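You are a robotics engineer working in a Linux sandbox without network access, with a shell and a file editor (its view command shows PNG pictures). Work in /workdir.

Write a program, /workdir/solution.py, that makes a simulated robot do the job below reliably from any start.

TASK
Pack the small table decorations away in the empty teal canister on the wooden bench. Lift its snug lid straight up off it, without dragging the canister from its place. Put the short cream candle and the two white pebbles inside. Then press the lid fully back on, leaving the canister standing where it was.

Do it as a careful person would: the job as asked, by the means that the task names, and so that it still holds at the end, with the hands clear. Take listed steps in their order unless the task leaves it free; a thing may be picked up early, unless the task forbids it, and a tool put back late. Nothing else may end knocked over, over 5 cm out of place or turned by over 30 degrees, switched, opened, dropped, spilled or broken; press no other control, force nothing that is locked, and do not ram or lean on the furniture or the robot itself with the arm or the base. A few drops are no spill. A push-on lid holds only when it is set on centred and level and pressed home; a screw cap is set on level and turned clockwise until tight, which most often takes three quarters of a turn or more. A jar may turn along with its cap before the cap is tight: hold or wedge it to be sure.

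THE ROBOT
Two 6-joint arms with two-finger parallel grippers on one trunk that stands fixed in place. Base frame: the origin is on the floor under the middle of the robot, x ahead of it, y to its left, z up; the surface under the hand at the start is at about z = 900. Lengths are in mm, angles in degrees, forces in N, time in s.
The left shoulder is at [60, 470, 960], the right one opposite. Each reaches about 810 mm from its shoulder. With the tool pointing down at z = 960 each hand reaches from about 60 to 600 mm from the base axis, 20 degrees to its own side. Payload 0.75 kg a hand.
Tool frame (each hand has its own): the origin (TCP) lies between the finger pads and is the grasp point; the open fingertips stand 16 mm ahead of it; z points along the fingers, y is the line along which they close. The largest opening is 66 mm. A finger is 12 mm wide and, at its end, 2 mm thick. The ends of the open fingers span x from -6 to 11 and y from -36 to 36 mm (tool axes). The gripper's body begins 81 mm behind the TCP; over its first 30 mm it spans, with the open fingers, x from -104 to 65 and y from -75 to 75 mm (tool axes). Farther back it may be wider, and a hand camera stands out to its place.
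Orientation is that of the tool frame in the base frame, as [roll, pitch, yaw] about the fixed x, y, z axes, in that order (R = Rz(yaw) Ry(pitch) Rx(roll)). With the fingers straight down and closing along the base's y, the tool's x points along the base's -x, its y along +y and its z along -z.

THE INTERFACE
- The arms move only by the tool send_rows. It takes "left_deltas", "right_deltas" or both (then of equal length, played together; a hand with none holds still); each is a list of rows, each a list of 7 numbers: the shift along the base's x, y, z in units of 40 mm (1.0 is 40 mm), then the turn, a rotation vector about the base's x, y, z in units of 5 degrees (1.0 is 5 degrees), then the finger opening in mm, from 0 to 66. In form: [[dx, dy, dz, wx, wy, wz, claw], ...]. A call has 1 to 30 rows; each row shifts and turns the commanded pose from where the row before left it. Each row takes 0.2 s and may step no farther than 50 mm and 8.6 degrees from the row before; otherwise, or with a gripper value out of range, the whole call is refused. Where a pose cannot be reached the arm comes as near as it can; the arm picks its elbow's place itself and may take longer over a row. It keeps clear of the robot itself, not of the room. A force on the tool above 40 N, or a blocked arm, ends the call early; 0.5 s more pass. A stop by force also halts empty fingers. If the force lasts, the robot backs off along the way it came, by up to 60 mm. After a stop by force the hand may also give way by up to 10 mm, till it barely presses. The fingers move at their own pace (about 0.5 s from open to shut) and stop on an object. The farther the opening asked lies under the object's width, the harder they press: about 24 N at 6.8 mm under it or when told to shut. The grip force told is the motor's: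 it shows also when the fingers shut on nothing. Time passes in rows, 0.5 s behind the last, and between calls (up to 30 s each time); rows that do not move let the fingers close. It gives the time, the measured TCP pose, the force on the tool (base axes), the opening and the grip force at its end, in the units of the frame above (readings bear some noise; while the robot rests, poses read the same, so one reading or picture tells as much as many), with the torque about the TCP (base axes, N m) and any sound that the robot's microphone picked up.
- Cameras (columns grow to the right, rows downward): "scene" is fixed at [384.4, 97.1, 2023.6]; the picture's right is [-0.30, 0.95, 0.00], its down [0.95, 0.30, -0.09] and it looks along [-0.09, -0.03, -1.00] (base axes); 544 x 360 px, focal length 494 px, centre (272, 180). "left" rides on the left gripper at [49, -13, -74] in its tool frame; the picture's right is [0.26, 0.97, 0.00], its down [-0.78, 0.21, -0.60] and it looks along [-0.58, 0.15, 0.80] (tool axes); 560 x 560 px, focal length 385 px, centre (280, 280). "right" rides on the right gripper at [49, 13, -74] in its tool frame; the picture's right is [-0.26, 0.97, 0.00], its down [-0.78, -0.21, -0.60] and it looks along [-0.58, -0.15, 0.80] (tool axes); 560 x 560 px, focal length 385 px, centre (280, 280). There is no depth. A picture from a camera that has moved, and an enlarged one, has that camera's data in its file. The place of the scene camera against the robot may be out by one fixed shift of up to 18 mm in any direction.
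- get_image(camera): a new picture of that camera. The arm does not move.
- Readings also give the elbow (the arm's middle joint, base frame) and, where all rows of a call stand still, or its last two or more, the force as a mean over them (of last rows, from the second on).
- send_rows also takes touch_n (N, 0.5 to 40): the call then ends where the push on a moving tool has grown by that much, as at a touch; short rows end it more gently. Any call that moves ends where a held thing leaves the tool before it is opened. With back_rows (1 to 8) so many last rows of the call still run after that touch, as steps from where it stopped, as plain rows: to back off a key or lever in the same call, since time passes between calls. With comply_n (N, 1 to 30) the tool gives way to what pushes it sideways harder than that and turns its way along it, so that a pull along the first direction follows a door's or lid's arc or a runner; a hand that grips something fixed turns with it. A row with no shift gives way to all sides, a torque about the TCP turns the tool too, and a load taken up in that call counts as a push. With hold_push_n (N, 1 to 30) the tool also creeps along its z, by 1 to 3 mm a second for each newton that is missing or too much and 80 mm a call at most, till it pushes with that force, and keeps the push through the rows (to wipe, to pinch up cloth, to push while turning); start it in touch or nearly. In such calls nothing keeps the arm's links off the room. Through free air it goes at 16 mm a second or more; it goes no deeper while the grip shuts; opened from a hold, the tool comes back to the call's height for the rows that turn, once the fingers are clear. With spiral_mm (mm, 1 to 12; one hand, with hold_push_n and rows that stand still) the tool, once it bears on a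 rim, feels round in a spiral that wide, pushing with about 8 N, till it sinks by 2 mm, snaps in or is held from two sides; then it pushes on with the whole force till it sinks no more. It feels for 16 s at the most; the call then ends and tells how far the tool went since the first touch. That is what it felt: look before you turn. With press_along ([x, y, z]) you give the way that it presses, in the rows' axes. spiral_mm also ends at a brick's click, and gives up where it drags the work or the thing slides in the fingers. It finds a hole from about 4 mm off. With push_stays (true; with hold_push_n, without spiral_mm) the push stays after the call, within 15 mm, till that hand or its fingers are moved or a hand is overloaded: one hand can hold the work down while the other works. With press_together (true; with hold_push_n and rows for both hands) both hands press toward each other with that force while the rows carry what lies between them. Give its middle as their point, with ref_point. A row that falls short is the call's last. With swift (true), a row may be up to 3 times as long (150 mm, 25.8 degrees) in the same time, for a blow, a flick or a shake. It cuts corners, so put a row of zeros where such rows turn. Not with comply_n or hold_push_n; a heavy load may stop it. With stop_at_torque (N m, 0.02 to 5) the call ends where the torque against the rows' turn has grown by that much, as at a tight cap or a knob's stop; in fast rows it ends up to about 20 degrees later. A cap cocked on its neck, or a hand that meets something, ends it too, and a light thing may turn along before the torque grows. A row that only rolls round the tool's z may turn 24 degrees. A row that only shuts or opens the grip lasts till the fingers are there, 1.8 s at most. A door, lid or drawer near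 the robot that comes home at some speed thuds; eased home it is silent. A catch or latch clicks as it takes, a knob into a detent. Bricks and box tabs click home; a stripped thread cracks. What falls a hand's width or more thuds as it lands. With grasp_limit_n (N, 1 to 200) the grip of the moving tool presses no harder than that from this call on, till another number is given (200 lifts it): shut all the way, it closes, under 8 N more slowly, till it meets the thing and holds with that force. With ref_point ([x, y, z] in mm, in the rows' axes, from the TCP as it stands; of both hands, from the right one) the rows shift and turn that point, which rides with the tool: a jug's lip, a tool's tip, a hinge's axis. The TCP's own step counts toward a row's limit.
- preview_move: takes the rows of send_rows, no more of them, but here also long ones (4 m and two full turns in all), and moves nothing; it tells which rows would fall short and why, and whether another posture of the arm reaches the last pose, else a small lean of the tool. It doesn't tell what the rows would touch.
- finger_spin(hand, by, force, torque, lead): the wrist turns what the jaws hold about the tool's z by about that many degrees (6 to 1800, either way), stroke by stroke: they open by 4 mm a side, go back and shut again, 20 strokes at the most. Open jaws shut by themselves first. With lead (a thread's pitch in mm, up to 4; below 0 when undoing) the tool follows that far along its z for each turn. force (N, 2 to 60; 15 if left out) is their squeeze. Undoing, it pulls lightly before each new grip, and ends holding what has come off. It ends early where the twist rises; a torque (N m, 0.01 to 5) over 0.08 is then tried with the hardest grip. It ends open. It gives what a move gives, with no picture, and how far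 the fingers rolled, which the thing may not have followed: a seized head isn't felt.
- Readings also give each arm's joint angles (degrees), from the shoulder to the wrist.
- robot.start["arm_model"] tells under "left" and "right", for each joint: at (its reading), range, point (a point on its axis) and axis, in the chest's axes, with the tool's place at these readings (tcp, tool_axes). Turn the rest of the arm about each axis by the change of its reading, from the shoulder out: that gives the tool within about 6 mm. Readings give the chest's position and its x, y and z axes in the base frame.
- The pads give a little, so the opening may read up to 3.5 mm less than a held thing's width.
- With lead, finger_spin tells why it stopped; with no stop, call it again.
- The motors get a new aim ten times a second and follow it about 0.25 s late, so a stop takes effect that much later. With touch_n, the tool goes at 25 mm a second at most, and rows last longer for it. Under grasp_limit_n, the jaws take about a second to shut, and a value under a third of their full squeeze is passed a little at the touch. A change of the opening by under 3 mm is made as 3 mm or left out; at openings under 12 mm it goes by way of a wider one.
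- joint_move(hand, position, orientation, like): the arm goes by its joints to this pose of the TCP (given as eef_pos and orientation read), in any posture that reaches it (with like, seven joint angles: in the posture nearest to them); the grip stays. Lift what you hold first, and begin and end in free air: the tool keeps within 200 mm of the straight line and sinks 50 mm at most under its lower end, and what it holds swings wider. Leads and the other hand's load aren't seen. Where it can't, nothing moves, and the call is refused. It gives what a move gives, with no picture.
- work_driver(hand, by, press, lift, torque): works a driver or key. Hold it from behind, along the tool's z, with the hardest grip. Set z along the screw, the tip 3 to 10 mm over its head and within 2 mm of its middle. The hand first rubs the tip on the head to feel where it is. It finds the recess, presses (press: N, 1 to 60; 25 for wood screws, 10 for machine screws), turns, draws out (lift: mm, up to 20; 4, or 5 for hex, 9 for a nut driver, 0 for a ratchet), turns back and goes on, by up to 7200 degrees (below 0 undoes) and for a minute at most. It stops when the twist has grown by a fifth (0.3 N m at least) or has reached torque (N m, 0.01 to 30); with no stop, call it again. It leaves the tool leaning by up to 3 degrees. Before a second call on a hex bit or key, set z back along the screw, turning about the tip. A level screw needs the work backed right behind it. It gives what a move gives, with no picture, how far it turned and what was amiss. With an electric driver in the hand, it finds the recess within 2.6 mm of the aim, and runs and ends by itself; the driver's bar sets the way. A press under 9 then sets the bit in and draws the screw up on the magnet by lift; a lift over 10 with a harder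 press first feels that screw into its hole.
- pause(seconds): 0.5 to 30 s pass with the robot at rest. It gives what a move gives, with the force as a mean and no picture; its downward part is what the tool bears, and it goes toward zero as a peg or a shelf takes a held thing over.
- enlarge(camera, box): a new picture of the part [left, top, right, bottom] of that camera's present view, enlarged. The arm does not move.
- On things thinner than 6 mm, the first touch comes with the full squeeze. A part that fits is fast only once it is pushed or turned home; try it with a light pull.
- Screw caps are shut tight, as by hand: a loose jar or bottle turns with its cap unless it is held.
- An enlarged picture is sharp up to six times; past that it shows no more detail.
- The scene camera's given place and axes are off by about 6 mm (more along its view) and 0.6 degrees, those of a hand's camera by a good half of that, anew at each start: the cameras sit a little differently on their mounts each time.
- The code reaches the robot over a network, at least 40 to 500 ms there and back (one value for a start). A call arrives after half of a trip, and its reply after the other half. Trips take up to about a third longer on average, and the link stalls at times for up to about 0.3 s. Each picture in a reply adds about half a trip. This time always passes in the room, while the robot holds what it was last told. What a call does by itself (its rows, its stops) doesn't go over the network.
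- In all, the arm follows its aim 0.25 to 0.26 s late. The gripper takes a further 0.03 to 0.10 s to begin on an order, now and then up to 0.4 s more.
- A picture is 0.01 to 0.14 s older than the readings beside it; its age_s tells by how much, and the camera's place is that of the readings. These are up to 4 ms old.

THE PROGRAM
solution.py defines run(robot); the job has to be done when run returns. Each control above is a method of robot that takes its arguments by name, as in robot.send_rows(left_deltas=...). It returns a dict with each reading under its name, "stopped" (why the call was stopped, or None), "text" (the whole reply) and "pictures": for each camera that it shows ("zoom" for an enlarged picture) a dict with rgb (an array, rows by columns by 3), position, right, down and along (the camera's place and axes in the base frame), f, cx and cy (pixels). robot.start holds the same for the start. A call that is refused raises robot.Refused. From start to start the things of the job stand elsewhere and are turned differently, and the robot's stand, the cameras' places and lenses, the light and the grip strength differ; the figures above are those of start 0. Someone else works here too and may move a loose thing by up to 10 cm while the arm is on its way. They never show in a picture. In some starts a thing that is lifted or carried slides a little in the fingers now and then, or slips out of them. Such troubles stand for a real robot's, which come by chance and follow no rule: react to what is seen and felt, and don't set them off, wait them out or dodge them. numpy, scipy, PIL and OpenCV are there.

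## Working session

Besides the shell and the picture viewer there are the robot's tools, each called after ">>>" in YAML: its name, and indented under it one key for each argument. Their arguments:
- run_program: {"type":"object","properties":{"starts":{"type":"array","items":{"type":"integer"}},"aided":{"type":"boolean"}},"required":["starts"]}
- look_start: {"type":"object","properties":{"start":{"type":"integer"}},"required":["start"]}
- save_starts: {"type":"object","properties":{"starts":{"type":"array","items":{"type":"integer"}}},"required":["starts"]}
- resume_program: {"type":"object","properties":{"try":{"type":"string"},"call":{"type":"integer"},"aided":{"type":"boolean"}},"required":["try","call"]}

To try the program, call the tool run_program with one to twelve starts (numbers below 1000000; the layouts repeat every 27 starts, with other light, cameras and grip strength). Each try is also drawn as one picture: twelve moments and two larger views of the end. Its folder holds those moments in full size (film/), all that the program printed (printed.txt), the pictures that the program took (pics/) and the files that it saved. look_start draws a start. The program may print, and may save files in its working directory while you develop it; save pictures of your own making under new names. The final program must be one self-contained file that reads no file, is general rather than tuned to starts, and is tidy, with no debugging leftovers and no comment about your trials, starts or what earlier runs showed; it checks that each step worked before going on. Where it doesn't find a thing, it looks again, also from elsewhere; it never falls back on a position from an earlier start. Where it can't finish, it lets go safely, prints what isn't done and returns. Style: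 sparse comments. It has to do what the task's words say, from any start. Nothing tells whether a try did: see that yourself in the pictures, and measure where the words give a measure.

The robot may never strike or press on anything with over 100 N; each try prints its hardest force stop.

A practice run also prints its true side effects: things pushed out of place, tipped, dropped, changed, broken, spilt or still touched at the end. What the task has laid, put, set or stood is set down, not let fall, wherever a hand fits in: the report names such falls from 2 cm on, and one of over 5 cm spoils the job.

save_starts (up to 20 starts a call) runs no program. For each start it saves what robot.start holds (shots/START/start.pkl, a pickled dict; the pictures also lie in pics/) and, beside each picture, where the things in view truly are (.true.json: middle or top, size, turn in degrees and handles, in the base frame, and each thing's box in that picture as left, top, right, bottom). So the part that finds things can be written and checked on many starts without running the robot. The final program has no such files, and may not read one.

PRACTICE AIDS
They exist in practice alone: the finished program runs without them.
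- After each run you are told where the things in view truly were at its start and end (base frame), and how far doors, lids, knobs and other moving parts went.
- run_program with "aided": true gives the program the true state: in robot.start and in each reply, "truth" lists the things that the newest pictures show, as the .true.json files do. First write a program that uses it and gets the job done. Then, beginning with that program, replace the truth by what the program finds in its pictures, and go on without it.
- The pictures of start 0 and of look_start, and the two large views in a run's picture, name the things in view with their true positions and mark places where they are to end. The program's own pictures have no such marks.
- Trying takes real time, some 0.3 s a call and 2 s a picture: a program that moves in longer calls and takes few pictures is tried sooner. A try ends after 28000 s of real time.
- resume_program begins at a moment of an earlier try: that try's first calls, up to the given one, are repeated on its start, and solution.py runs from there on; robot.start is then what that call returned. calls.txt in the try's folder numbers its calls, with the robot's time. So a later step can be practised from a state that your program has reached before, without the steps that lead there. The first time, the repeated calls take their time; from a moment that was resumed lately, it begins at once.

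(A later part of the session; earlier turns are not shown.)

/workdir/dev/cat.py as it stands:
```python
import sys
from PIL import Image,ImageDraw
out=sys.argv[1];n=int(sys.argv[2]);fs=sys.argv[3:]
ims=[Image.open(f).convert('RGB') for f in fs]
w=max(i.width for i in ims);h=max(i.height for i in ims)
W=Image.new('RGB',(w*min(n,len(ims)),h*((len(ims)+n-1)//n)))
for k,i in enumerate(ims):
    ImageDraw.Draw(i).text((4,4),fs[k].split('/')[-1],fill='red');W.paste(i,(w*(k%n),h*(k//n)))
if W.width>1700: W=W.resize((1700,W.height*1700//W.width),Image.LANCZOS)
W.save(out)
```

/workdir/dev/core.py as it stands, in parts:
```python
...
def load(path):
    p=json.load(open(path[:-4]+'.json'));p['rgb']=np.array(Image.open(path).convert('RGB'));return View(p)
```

View /workdir/start0/pics/000_scene.png

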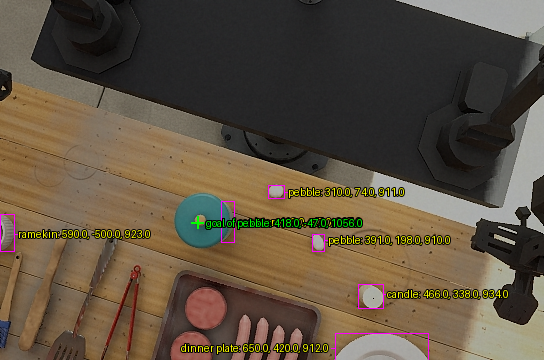

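```bash
cd /workdir; cat shots/0/pics/*scene*.true.json | head -150; ls shots/0 shots/0/pics; ls runs/012_start15 runs/012_start15/pics; cat runs/012_start15/printed.txt | head -80
```

```text
{"time_s": 0.0, "things": [{"name": "canister", "centre": [418.0, -47.0, 967.0], "size": [106.0, 106.0, 135.0], "yaw": 51.0, "tilt": 0, "foot_top_z": [900.0, 1035.0], "box": [221, 201, 234, 242]}, {"name": "candle", "centre": [466.0, 338.0, 934.0], "size": [44.0, 44.0, 68.0], "yaw": -105.0, "tilt": 0, "foot_top_z": [900.0, 968.0], "box": [358, 284, 383, 308]}, {"name": "pebble", "centre": [391.0, 198.0, 910.0], "size": [40.0, 25.0, 20.0], "yaw": 38.0, "tilt": 0, "foot_top_z": [900.0, 920.0], "box": [312, 234, 324, 251]}, {"name": "pebble", "centre": [310.0, 74.0, 911.0], "size": [37.0, 30.0, 22.0], "yaw": 123.0, "tilt": 0, "foot_top_z": [900.0, 922.0], "box": [268, 185, 284, 198]}, {"name": "ramekin", "centre": [590.0, -500.0, 923.0], "size": [90.0, 88.0, 46.0], "yaw": -90.0, "tilt": 0, "foot_top_z": [900.0, 946.0], "box": [0, 214, 14, 251]}, {"name": "dip dish", "centre": [580.0, 620.0, 915.0], "size": [85.0, 83.0, 30.0], "yaw": -90.0, "tilt": 0, "foot_top_z": [900.0, 930.0]}, {"name": "sponge", "centre": [590.0, -630.0, 916.0], "corners": [[639.0, -608.0, 903.0], [551.0, -593.0, 903.0], [541.0, -652.0, 917.0], [629.0, -667.0, 929.0]], "top_z": 932.0}, {"name": "dinner plate", "centre": [650.0, 420.0, 912.0], "size": [240.0, 236.0, 25.0], "yaw": -90.0, "tilt": 0, "foot_top_z": [900.0, 925.0], "box": [335, 333, 428, 360]}]}shots/0:
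pics
start.pkl

shots/0/pics:
000_left.json
000_left.png
000_left.true.json
000_right.json
000_right.png
000_right.true.json
000_scene.json
000_scene.png
000_scene.true.json
runs/012_start15:
calls.txt
film
film.png
pics
printed.txt
solution.py

runs/012_start15/pics:
000_left.json
000_left.png
000_right.json
000_right.png
000_scene.json
000_scene.png
001_zoom.json
001_zoom.png
002_zoom.json
002_zoom.png
003_zoom.json
003_zoom.png
004_zoom.json
004_zoom.png
005_zoom.json
005_zoom.png
009_right.json
009_right.png
012_right.json
012_right.png
023_scene.json
023_scene.png
033_scene.json
033_scene.png
043_scene.json
043_scene.png
053_scene.json
053_scene.png
062_scene.json
062_scene.png
069_scene.json
069_scene.png
079_scene.json
079_scene.png
086_scene.json
086_scene.png
scene can [ 344.6 -126.5  898.3] 0.8264150943396227
4 tiles
True [ 48.4  10.5 -71.8] [array([ 48.4,  10.5, -71.8]), array([ 48.4,  10.5, -71.8])]
start right p [ 306.2 -488.7 1166.4] read [ 300.7 -469.7 1158. ] z [-0. -0. -1.] F [-0.1  0.6 -0.6] w 66.0 0.1 None ['time: 0.0']
True [ 45.5  -6.4 -74.3] [array([ 45.5,  -6.4, -74.3]), array([ 45.5,  -6.4, -74.3])]
start left p [ 300.5  463.6 1161.9] read [ 300.3  470.  1158. ] z [ 0.1 -0.1 -1. ] F [-0.2 -0.7 -0.6] w 66.0 0.0 None ['time: 0.0']
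  lid [ 344.2 -126.8  901.4] 0.91 with knob [ 344.2 -127.8  901.5] [ 344.4 -126.4 1041.5] [ 0.1  0.6 57. ] 0.92 270 0 2 [ 48.4  10.5 -71.8]
  lid [ 343.2 -127.5  902. ] 1.0 with knob [ 341.8 -128.2  902.1] [ 343.5 -127.3 1042.1] [ 0.7  0.4 57. ] 1.0 215 204 3 [ 48.4  10.5 -71.8]
shut right p [ 344.1 -126.4 1071.3] read [ 338.1 -115.5 1068.1] z [ 0. -0. -1.] F [-5.6 -5.8  0.7] w 19.6 33.0 None ['time: 22.0', 'heard: pop']
up [-0.2 -1.2 27.6] [-13.8 -15.6 -13.5] [] 
OFFSET 0 [('canister', [338.0, -116.0, 967.0], -165.0, 0), ('lid', [339.0, -116.0, 1062.0], -164.0, 0)]
  z16 [ 0.2  0.9 16.8] [14.4 16.3  9.8] [] 
  z12 [0.2 0.1 8.7] [14.3 19.   9.7] [] 
  z8 [0.4 0.2 4.8] [14.6 19.3  9.7] [] 
  z4 [ 0.2 -0.3  1.7] [14.3 18.3  9.2] [] 
  z1 [-0.3 -0.8  1.4] [15.8 18.1 11.6] [] 
  z-2 [-0.3 -0.4  0.1] [10.5 11.2 20. ] ['heard: snap'] 
  z-4 [-0.4 -0.5  0.1] [ 4.2  3.2 17.7] [] 
  z-7 [-0.3 -0.4 -0. ] [ 4.5  6.2 28.2] [] 
    [('canister', [338.0, -116.0, 967.0], -165.0, 0), ('lid', [338.0, -116.0, 1043.0], -165.0, 0)]
 relax [-0.1 -0.1  0. ] [-13.4 -15.4   6. ] [] 
up [1.4 1.8 5.3] [-14.7 -17.8 -12.2] ['heard: pop'] 
OFFSET 2 [('canister', [337.0, -116.0, 967.0], -166.0, 0), ('lid', [336.0, -115.0, 1065.0], -165.0, 1)]
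  z16 [-1.9  2.  16.1] [2.6 2.2 7.5] [] 
  z12 [-1.9  1.7 14. ] [13.9 18.2 13.2] [] 
  z8 [-1.8  1.4 13.8] [11.8 17.1 15.4] [] 
  z4 [-2.4  1.6  3.8] [2.  4.3 7.7] [] 
  z1 [-0.6  0.7 -0.6] [1.8 1.6 8.1] [] 
  z-2 [-0.6  0.1 -1.8] [14.4 16.3 11.4] ['heard: snap'] 
  z-4 [-0.6  0.  -1.8] [12.  11.  10.6] [] 
  z-7 [-0.7  0.2 -1.9] [ 9.4  6.7 22.3] [] 
    [('canister', [337.0, -116.0, 968.0], -165.0, 0), ('lid', [337.0, -116.0, 1043.0], -164.0, 0)]
 relax [-0.7  0.1 -1.9] [ -8.3 -14.5  -1.8] [] 
up [-1.2  1.3 16.5] [-12.5 -16.4 -12.7] ['heard: pop'] 
OFFSET 4 [('canister', [337.0, -116.0, 967.0], -165.0, 0), ('lid', [335.0, -113.0, 1065.0], -164.0, 0)]
  z16 [-2.5  2.9 13.3] [4.7 6.9 6.5] [] 
  z12 [-4.   3.  12.5] [14.7 19.4  9. ] [] 
  z8 [-4.4  1.9 12.8] [13.6 18.3 13. ] [] 
  z4 [-4.6  2.4 11.9] [10.7 14.7 22.3] [] 
  z1 [-4.6  2.5 11.7] [ 5.8  9.9 29.1] [] 
    [('canister', [337.0, -116.0, 967.0], -165.0, 0), ('lid', [334.0, -113.0, 1057.0], -163.0, 0)]
 relax [-4.6  2.5 11.8] [-8.8 -7.   8.2] [] 
up [1.4 1.1 9.9] [-15.9 -16.6 -12.4] [] 
OFFSET 6 [('canister', [337.0, -116.0, 967.0], -166.0, 0), ('lid', [333.0, -112.0, 1067.0], -164.0, 1)]
  z16 [-4.7  4.4 14.6] [15.7 18.5  9.6] [] 
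  z12 [-4.5  4.5 12.5] [13.9 19.4 10.4] [] 
  z8 [-5.1  3.4 12.2] [13.  17.9 12.9] [] 
  z4 [-5.   3.6 11.9] [-0.8  3.2 11.6] [] 
  z1 [-5.   3.5 11.7] [ 5.1  7.9 27.5] [] 
    [('canister', [337.0, -116.0, 967.0], -166.0, 0), ('lid', [333.0, -112.0, 1057.0], -163.0, 0)]
 relax [-4.8  3.8 11.8] [-12.8 -12.1   4.6] [] 
```

View /workdir/dev/m1.png

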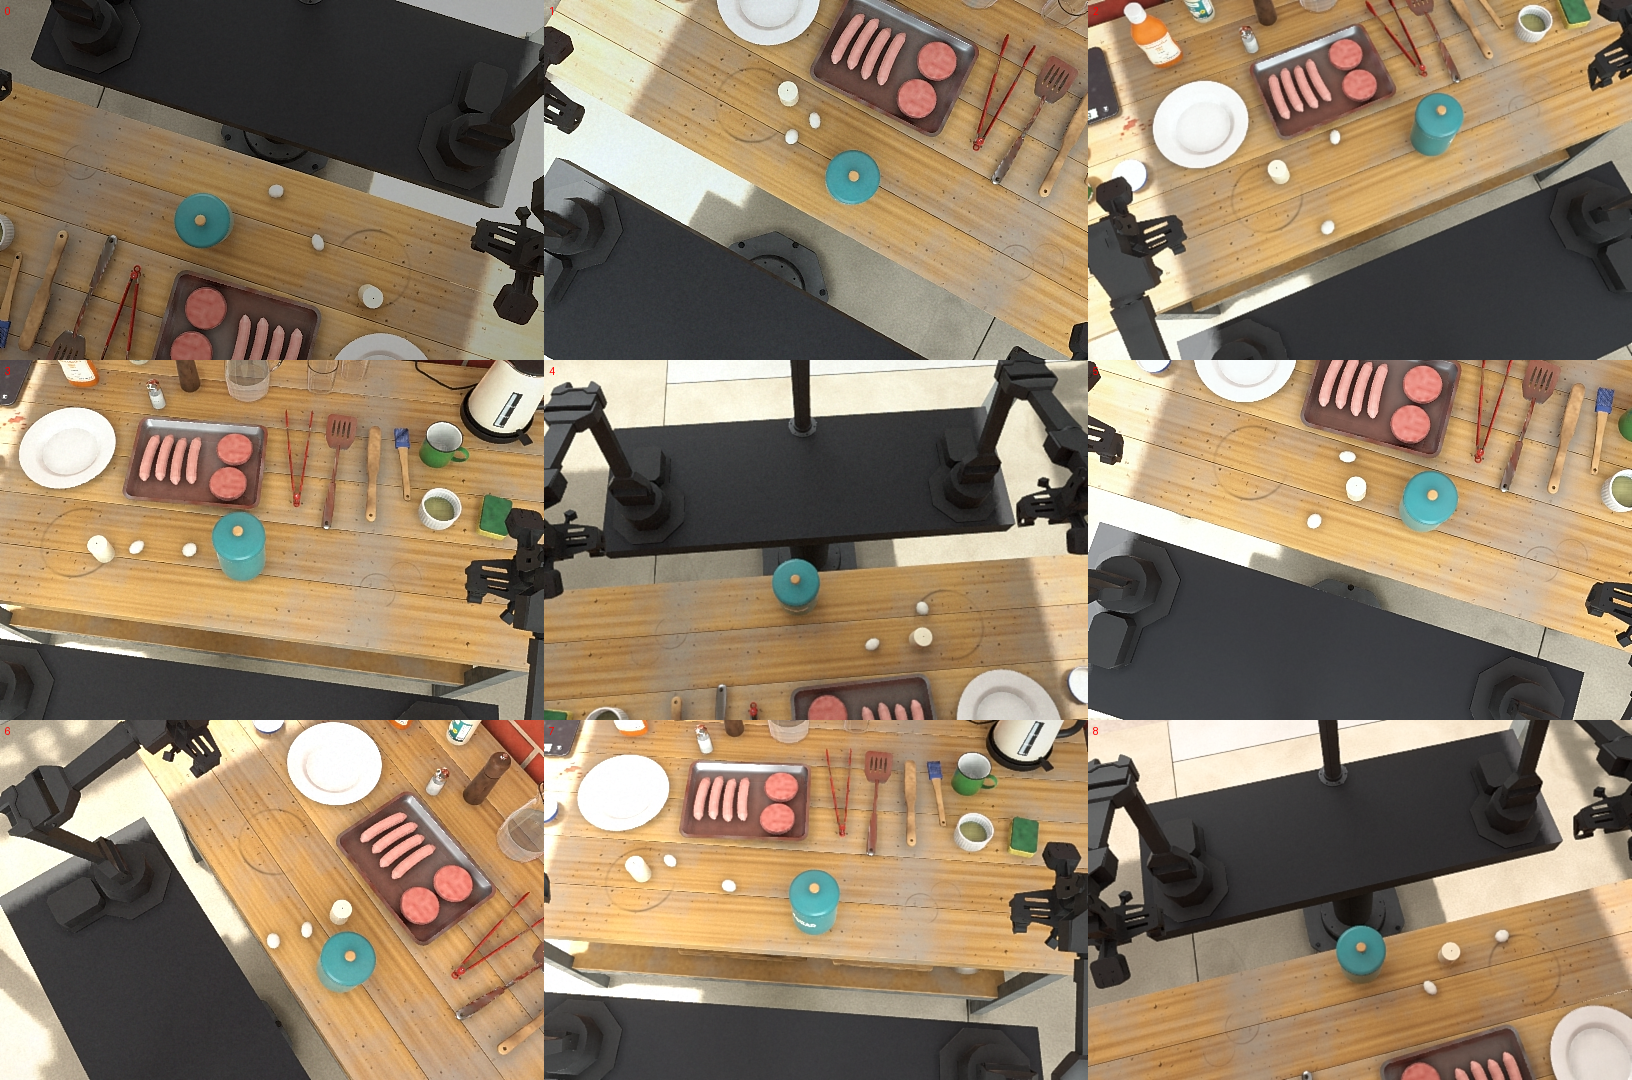

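```bash
cd /workdir; cat dev/e8.py dev/e9.py; cut -c1-230 runs/010_start15/printed.txt | tail -32; echo; cut -c1-250 runs/011_start15/printed.txt | tail -40
```

```text
def run(robot):
    S,B,R,L,can,views=setup(robot)
    T={(x['name'],x['size'][0]):x for x in robot.start['truth'] if 'size' in x}
    can,spot=lid_off(robot,R,can)
    P=np.array([460,-230,1000.]);ax=tool_axes(R.facing(P));R.move(at_height(P,1110),ax);R.move(P,ax);R.look();R.move(at_height(P,950),ax);R.look()
    probe(R,at_height(P,930),ax,900,'table open');R.move(at_height(P,935),ax);R.set_grip(0);probe(R,at_height(P,930),ax,900,'table shut')
    R.move(at_height(P,1100),ax);ax=tool_axes(R.facing(can))
    for w,z0 in ((0,990),(25,1020),(32,1020),(44,1045),(50,1045)):
        R.move(at_height(can,1090),ax);R.set_grip(w);R.move(at_height(can,z0+15),ax,within=1)
        probe(R,at_height(can,z0),ax,945,'can %d'%w,3.);tr(robot,'   ','canister')
    R.move(at_height(can,1110),ax);R.set_grip(66)
    off=can-T['canister',106]['centre']
    t=T['pebble',40];P=np.array(t['centre'])+off+[0,2,0];ax=R.lean_for(at_height(P,960),least=10)
    R.move(at_height(P,1100),R.lean_for(at_height(P,1100)));R.move(at_height(P,990),R.lean_for(at_height(P,990)));R.look()
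    R.move(at_height(P,960),ax);R.look();R.move(at_height(P,907)-ax[:,2]*18,ax,step=8,within=1.5);R.set_grip(0,4);st(R,'pebble');R.look(False)
    R.move(at_height(P,1100),R.lean_for(at_height(P,1100)));tr(robot,'   ','pebble');R.move(at_height(can,1075),tool_axes(R.facing(can)));R.look(False);R.set_grip(50);st(R,'drop');R.move(at_height(can,1110));R.look(False);tr(robot,'   ','pebble','canister')
def run(robot):
    S,B,R,L,can,views=setup(robot)
    T={(x['name'],x['size'][0]):x for x in robot.start['truth'] if 'size' in x}
    can,spot=lid_off(robot,R,can)
    off=can-T['canister',106]['centre']
    t=T['pebble',40];P=np.array(t['centre'])+off+[0,2,0];ax=R.lean_for(at_height(P,960),least=10)
    R.move(at_height(P,1100),R.lean_for(at_height(P,1100)));R.move(at_height(P,990),R.lean_for(at_height(P,990)));R.look()
    R.move(at_height(P,960),ax);R.look();R.move(at_height(P,907)-ax[:,2]*18,ax,step=8,within=1.5);R.set_grip(0,4);st(R,'pebble');R.look(False)
    R.move(at_height(P,1100),R.lean_for(at_height(P,1100)));tr(robot,'   ','pebble');R.move(at_height(can,1075),tool_axes(R.facing(can)));R.look(False);R.set_grip(50);st(R,'drop');R.move(at_height(can,1110));R.look(False);tr(robot,'   ','pebble','canister')
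    t=T['candle',44];P=np.array(t['centre'])+off+[0,3,0];ax=R.lean_for(at_height(P,990),least=10)
    R.set_grip(66);R.move(at_height(P,1100),R.lean_for(at_height(P,1100)));R.move(at_height(P,1020),R.lean_for(at_height(P,1020)));R.look()
    R.move(at_height(P,990),ax);R.look();R.move(at_height(P,950)-ax[:,2]*15,ax,step=8,within=1.5);R.look(False);R.set_grip(0,4);st(R,'candle');R.look(False)
    R.move(at_height(P,1000),ax);R.move(at_height(P,1130),R.lean_for(at_height(P,1130)));tr(robot,'   ','candle');R.move(at_height(can,1130),R.lean_for(at_height(can,1130),least=20));R.look(False);R.move(at_height(can,1080));R.set_grip(56);st(R,'drop');R.move(at_height(can,1110));R.set_grip(66);R.move(at_height(can,1110),tool_axes(R.facing(can)));R.look(False);tr(robot,'   ','pebble','candle','canister')
    R.move([300,-470,1150],tool_axes(0));S.close_up(can+UP*60)
scene can [ 344.6 -126.5  898.3] 0.8264150943396227
4 tiles
True [ 48.4  10.5 -71.8] [array([ 48.4,  10.5, -71.8]), array([ 48.4,  10.5, -71.8])]
start right p [ 306.2 -488.6 1166.4] read [ 300.7 -469.7 1158. ] z [-0. -0. -1.] F [-0.1  0.6 -0.6] w 66.0 0.1 None ['time: 0.0']
True [ 45.5  -6.4 -74.3] [array([ 45.5,  -6.4, -74.3]), array([ 45.5,  -6.4, -74.3])]
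start left p [ 300.6  463.7 1161.9] read [ 300.3  470.  1158. ] z [ 0.1 -0.1 -1. ] F [-0.2 -0.7 -0.6] w 66.0 0.0 None ['time: 0.0']
  lid [ 344.2 -126.8  901.3] 0.91 with knob [ 344.2 -127.6  901.3] [ 344.4 -126.5 1041.3] [ 0.1  0.4 57. ] 0.93 268 0 2 [ 48.4  10.5 -71.8]
  lid [ 343.3 -127.6  901.8] 1.0 with knob [ 341.9 -128.4  902. ] [ 343.6 -127.4 1042. ] [ 0.7  0.4 57. ] 1.0 216 205 3 [ 48.4  10.5 -71.8]
table open aim 913.0 p [ 460.3 -230.   917.4] off [ 0.3 -0. ] F [10.8  4.1 18.7] f0 5.8 w 65.3
table shut aim 915.0 p [ 460.4 -229.5  917.3] off [0.4 0.5] F [ 8.   5.1 13.8] f0 0.6 w 0.0
can 0 aim 960.0 p [ 343.6 -127.2  964.7] off [0.3 0.4] F [ 5.2  2.3 20.5] f0 6.7 w 0.0
    [('canister', [338.0, -116.0, 968.0], -165.0, 0)]
can 25 aim 960.0 p [ 343.  -126.8  964.3] off [-0.2  0.8] F [ 3.8  7.6 20.8] f0 6.7 w 25.1
    [('canister', [338.0, -116.0, 967.0], -165.0, 0)]
can 32 aim 984.0 p [ 343.2 -126.7  988.3] off [-0.1  0.9] F [ 2.2  4.8 17.6] f0 4.3 w 30.4
    [('canister', [338.0, -116.0, 967.0], -165.0, 0)]
can 44 aim 985.0 p [ 343.5 -127.3  988.9] off [0.2 0.3] F [ 8.6  7.7 17.2] f0 4.4 w 31.1
    [('canister', [339.0, -117.0, 968.0], -165.0, 0)]
can 50 aim 985.0 p [ 343.7 -128.1  989.4] off [ 0.4 -0.5] F [ 6.7  5.9 19.3] f0 1.1 w 31.3
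    [('canister', [339.0, -118.0, 968.0], -165.0, 1)]
pebble right p [ 352.7   62.4 1035.2] read [ 349.    68.8 1037.3] z [ 0.2  0.4 -0.9] F [2.5 2.5 2.3] w 0.0 25.2 None ['time: 233.1', 'stops so far: 2, the hardest at 40 N']
    [('pebble', [435.0, 214.0, 911.0], -167.0, 0)]
drop right p [ 343.3 -131.8 1092. ] read [ 337.6 -121.2 1089.1] z [ 0.  0. -1.] F [15. 17.  9.] w 49.9 0.0 None ['time: 240.0', 'stops so far: 2, the hardest at 40 N']
    [('canister', [142.0, 33.0, 900.0], -12.0, 180), ('pebble', [366.0, 73.0, 910.0], 49.0, 0), ('pebble', [435.0, 214.0, 911.0], -167.0, 0)]

scene can [ 344.6 -126.5  898.3] 0.8264150943396227
4 tiles
True [ 48.4  10.5 -71.8] [array([ 48.4,  10.5, -71.8]), array([ 48.4,  10.5, -71.8])]
start right p [ 306.2 -488.6 1166.4] read [ 300.7 -469.7 1158. ] z [-0. -0. -1.] F [-0.1  0.6 -0.6] w 66.0 0.1 None ['time: 0.0']
True [ 45.5  -6.4 -74.3] [array([ 45.5,  -6.4, -74.3]), array([ 45.5,  -6.4, -74.3])]
start left p [ 300.6  463.7 1161.9] read [ 300.3  470.  1158. ] z [ 0.1 -0.1 -1. ] F [-0.2 -0.7 -0.6] w 66.0 0.0 None ['time: 0.0']
  lid [ 344.3 -126.8  901.4] 0.91 with knob [ 344.2 -127.4  901.3] [ 344.6 -126.5 1041.3] [ 0.1  0.4 57. ] 0.93 273 0 2 [ 48.4  10.5 -71.8]
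  lid [ 343.6 -127.5  901.8] 1.0 with knob [ 342.1 -128.2  902. ] [ 343.8 -127.4 1041.9] [ 0.7  0.3 57. ] 1.0 217 203 3 [ 48.4  10.5 -71.8]
pebble right p [353.8  56.6 923.8] read [350.6  65.4 926.7] z [ 0.1  0.3 -0.9] F [13.  23.1  0.5] w 26.2 32.6 None ['time: 59.7']
    [('pebble', [358.0, 79.0, 1087.0], 39.0, 17), ('pebble', [435.0, 214.0, 911.0], -167.0, 0)]
drop right p [ 343.6 -131.2 1088.9] read [ 337.7 -120.4 1086.1] z [ 0.  0. -1.] F [ 6.2  6.7 -0.7] w 50.1 0.0 None ['time: 67.6', 'heard: thud']
    [('canister', [337.0, -117.0, 967.0], -165.0, 0), ('pebble', [368.0, -105.0, 916.0], -40.0, 104), ('pebble', [435.0, 214.0, 911.0], -167.0, 0)]
candle right p [419.1  83.1 966.5] read [417.1  89.8 969.6] z [ 0.3  0.5 -0.8] F [-14.6 -23.1   0.6] w 42.6 33.4 None ['time: 88.7']
    [('candle', [428.0, 117.0, 1093.0], -123.0, 16)]
drop right p [ 341.1 -132.8 1082.4] read [ 335.7 -122.1 1079.7] z [ 0.2  0.3 -0.9] F [ 6.9 10.   2.6] w 55.7 0.1 None ['time: 99.2', 'heard: thud']
    [('canister', [337.0, -117.0, 967.0], -165.0, 0), ('candle', [323.0, -134.0, 938.0], -130.0, 0), ('pebble', [368.0, -105.0, 916.0], -40.0, 104), ('pebble', [435.0, 214.0, 911.0], -167.0, 0)]
```

```bash
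cd /workdir; cat > dev/tab.py <<'E'
import json,glob,numpy as np
def truth(s):
    T={}
    for f in glob.glob(f'/workdir/shots/{s}/pics/000_*.true.json'):
        for t in json.load(open(f))['things']:
            if 'centre' in t: T[(t['name'],tuple(t['centre']))]=t
    return list(T.values())
if __name__=='__main__':
  for s in range(20):
    T=truth(s);o=''
    for n in ('canister','candle','pebble'):
        for t in T:
            if t['name']==n:
                c=np.array(t['centre'])
                o+=f" | {n[:4]} {c[0]:.0f},{c[1]:.0f} L{np.hypot(c[0]-60,c[1]-470):.0f} R{np.hypot(c[0]-60,c[1]+470):.0f}"+(f" y{t['yaw']%180:.0f} {t['size'][1]:.0f}" if n=='pebble' else '')
    pl=[t['centre'][:2] for t in T if t['name'] in('dinner plate','ramekin')]
    print(s,o,pl)
E
python3 dev/tab.py; nproc; python3 -c "import cv2,scipy,numpy;print(cv2.__version__,scipy.__version__,numpy.__version__)"
```

```text
0  | cani 418,-47 L629 R554 | cand 466,338 L427 R904 | pebb 391,198 L428 R746 y38 25 | pebb 310,74 L468 R599 y123 30 [[590.0, -500.0], [650.0, 420.0]]
1  | cani 460,-49 L655 R581 | cand 567,165 L592 R813 | pebb 546,86 L619 R738 y38 25 | pebb 488,114 L557 R724 y6 30 []
2  | cani 402,-160 L717 R462 | cand 450,230 L458 R801 | pebb 492,68 L590 R690 y159 25 | pebb 282,169 L374 R676 y126 30 [[590.0, -550.0], [650.0, 370.0]]
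3  | cani 415,-9 L596 R582 | cand 388,309 L365 R845 | pebb 411,238 L421 R790 y141 25 | pebb 420,115 L506 R687 y140 30 [[590.0, -450.0], [650.0, 470.0]]
4  | cani 359,-47 L597 R518 | cand 494,245 L489 R836 | pebb 498,129 L555 R742 y119 25 | pebb 419,267 L412 R820 y6 30 [[640.0, -500.0]]
5  | cani 422,-128 L699 R498 | cand 416,28 L568 R612 | pebb 487,71 L584 R689 y103 25 | pebb 322,98 L455 R626 y160 30 [[590.0, -550.0], [650.0, 370.0]]
6  | cani 362,-14 L570 R547 | cand 433,89 L533 R672 | pebb 350,101 L469 R640 y51 25 | pebb 271,121 L408 R628 y65 30 [[590.0, -500.0], [650.0, 420.0]]
7  | cani 396,-60 L628 R530 | cand 473,378 L423 R943 | pebb 512,313 L478 R904 y47 25 | pebb 453,155 L504 R738 y66 30 [[640.0, -450.0]]
8  | cani 399,-59 L628 R533 | cand 435,152 L492 R726 | pebb 501,88 L583 R711 y25 25 | pebb 420,301 L398 R851 y109 30 []
9  | cand 586,216 L584 R864 | pebb 457,81 L556 R679 y156 25 | pebb 538,61 L629 R714 y98 30 []
10  | cani 338,-68 L606 R489 | cand 479,272 L463 R852 | pebb 411,244 L417 R796 y20 25 | pebb 385,332 L353 R865 y72 30 [[590.0, -450.0]]
11  | cani 417,-125 L694 R496 | cand 413,311 L387 R857 | pebb 403,44 L547 R618 y20 25 | pebb 320,53 L491 R584 y146 30 [[640.0, -500.0]]
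12  | cani 299,-142 L657 R406 | cand 378,123 L471 R673 | pebb 470,69 L573 R677 y61 25 | pebb 356,192 L406 R725 y4 30 [[590.0, -600.0]]
13  | cani 430,-81 L664 R537 | cand 499,173 L530 R779 | pebb 534,88 L609 R732 y18 25 | pebb 430,122 L508 R698 y146 30 [[640.0, -500.0]]
14  | cani 325,-114 L641 R444 | cand 450,152 L503 R734 | pebb 381,108 L484 R661 y63 25 | pebb 318,94 L456 R620 y179 30 [[590.0, -600.0]]
15  | cani 338,-116 L649 R450 | cand 417,99 L515 R672 | pebb 351,71 L494 R614 y40 25 | pebb 435,214 L454 R780 y13 30 [[590.0, -550.0], [650.0, 370.0]]
16  | cani 335,-55 L593 R498 | cand 432,146 L493 R720 | pebb 488,20 L621 R651 y53 25 | pebb 358,83 L488 R628 y179 30 [[590.0, -600.0]]
17  | cani 320,-31 L564 R510 | cand 362,286 L354 R814 | pebb 492,-22 L655 R622 y63 25 | pebb 327,215 L369 R735 y109 30 [[590.0, -500.0], [650.0, 420.0]]
18  | cani 394,-168 L720 R450 | cand 465,250 L461 R826 | pebb 392,12 L566 R585 y151 25 | pebb 404,143 L475 R703 y74 30 [[640.0, -550.0]]
19  | cani 391,-173 L723 R445 | cand 419,-8 L598 R585 | pebb 403,57 L537 R629 y6 25 | pebb 342,-53 L594 R503 y37 30 []
2
4.12.0 1.16.1 2.3.5
```

```bash
cd /workdir; ls runs/011_start15/pics/*.png | xargs -n1 basename | tr '\n' ' '; python3 dev/cat.py dev/v.png 4 $(ls runs/011_start15/pics/*right.png | tail -12)
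```

```text
000_left.png 000_right.png 000_scene.png 001_zoom.png 002_zoom.png 003_zoom.png 004_zoom.png 005_zoom.png 009_right.png 012_right.png 036_right.png 041_right.png 043_right.png 049_right.png 052_scene.png 054_right.png 058_right.png 059_scene.png 064_right.png 066_right.png 075_right.png 077_right.png 081_scene.png 083_right.png 090_right.png 091_scene.png 093_zoom.png 
```

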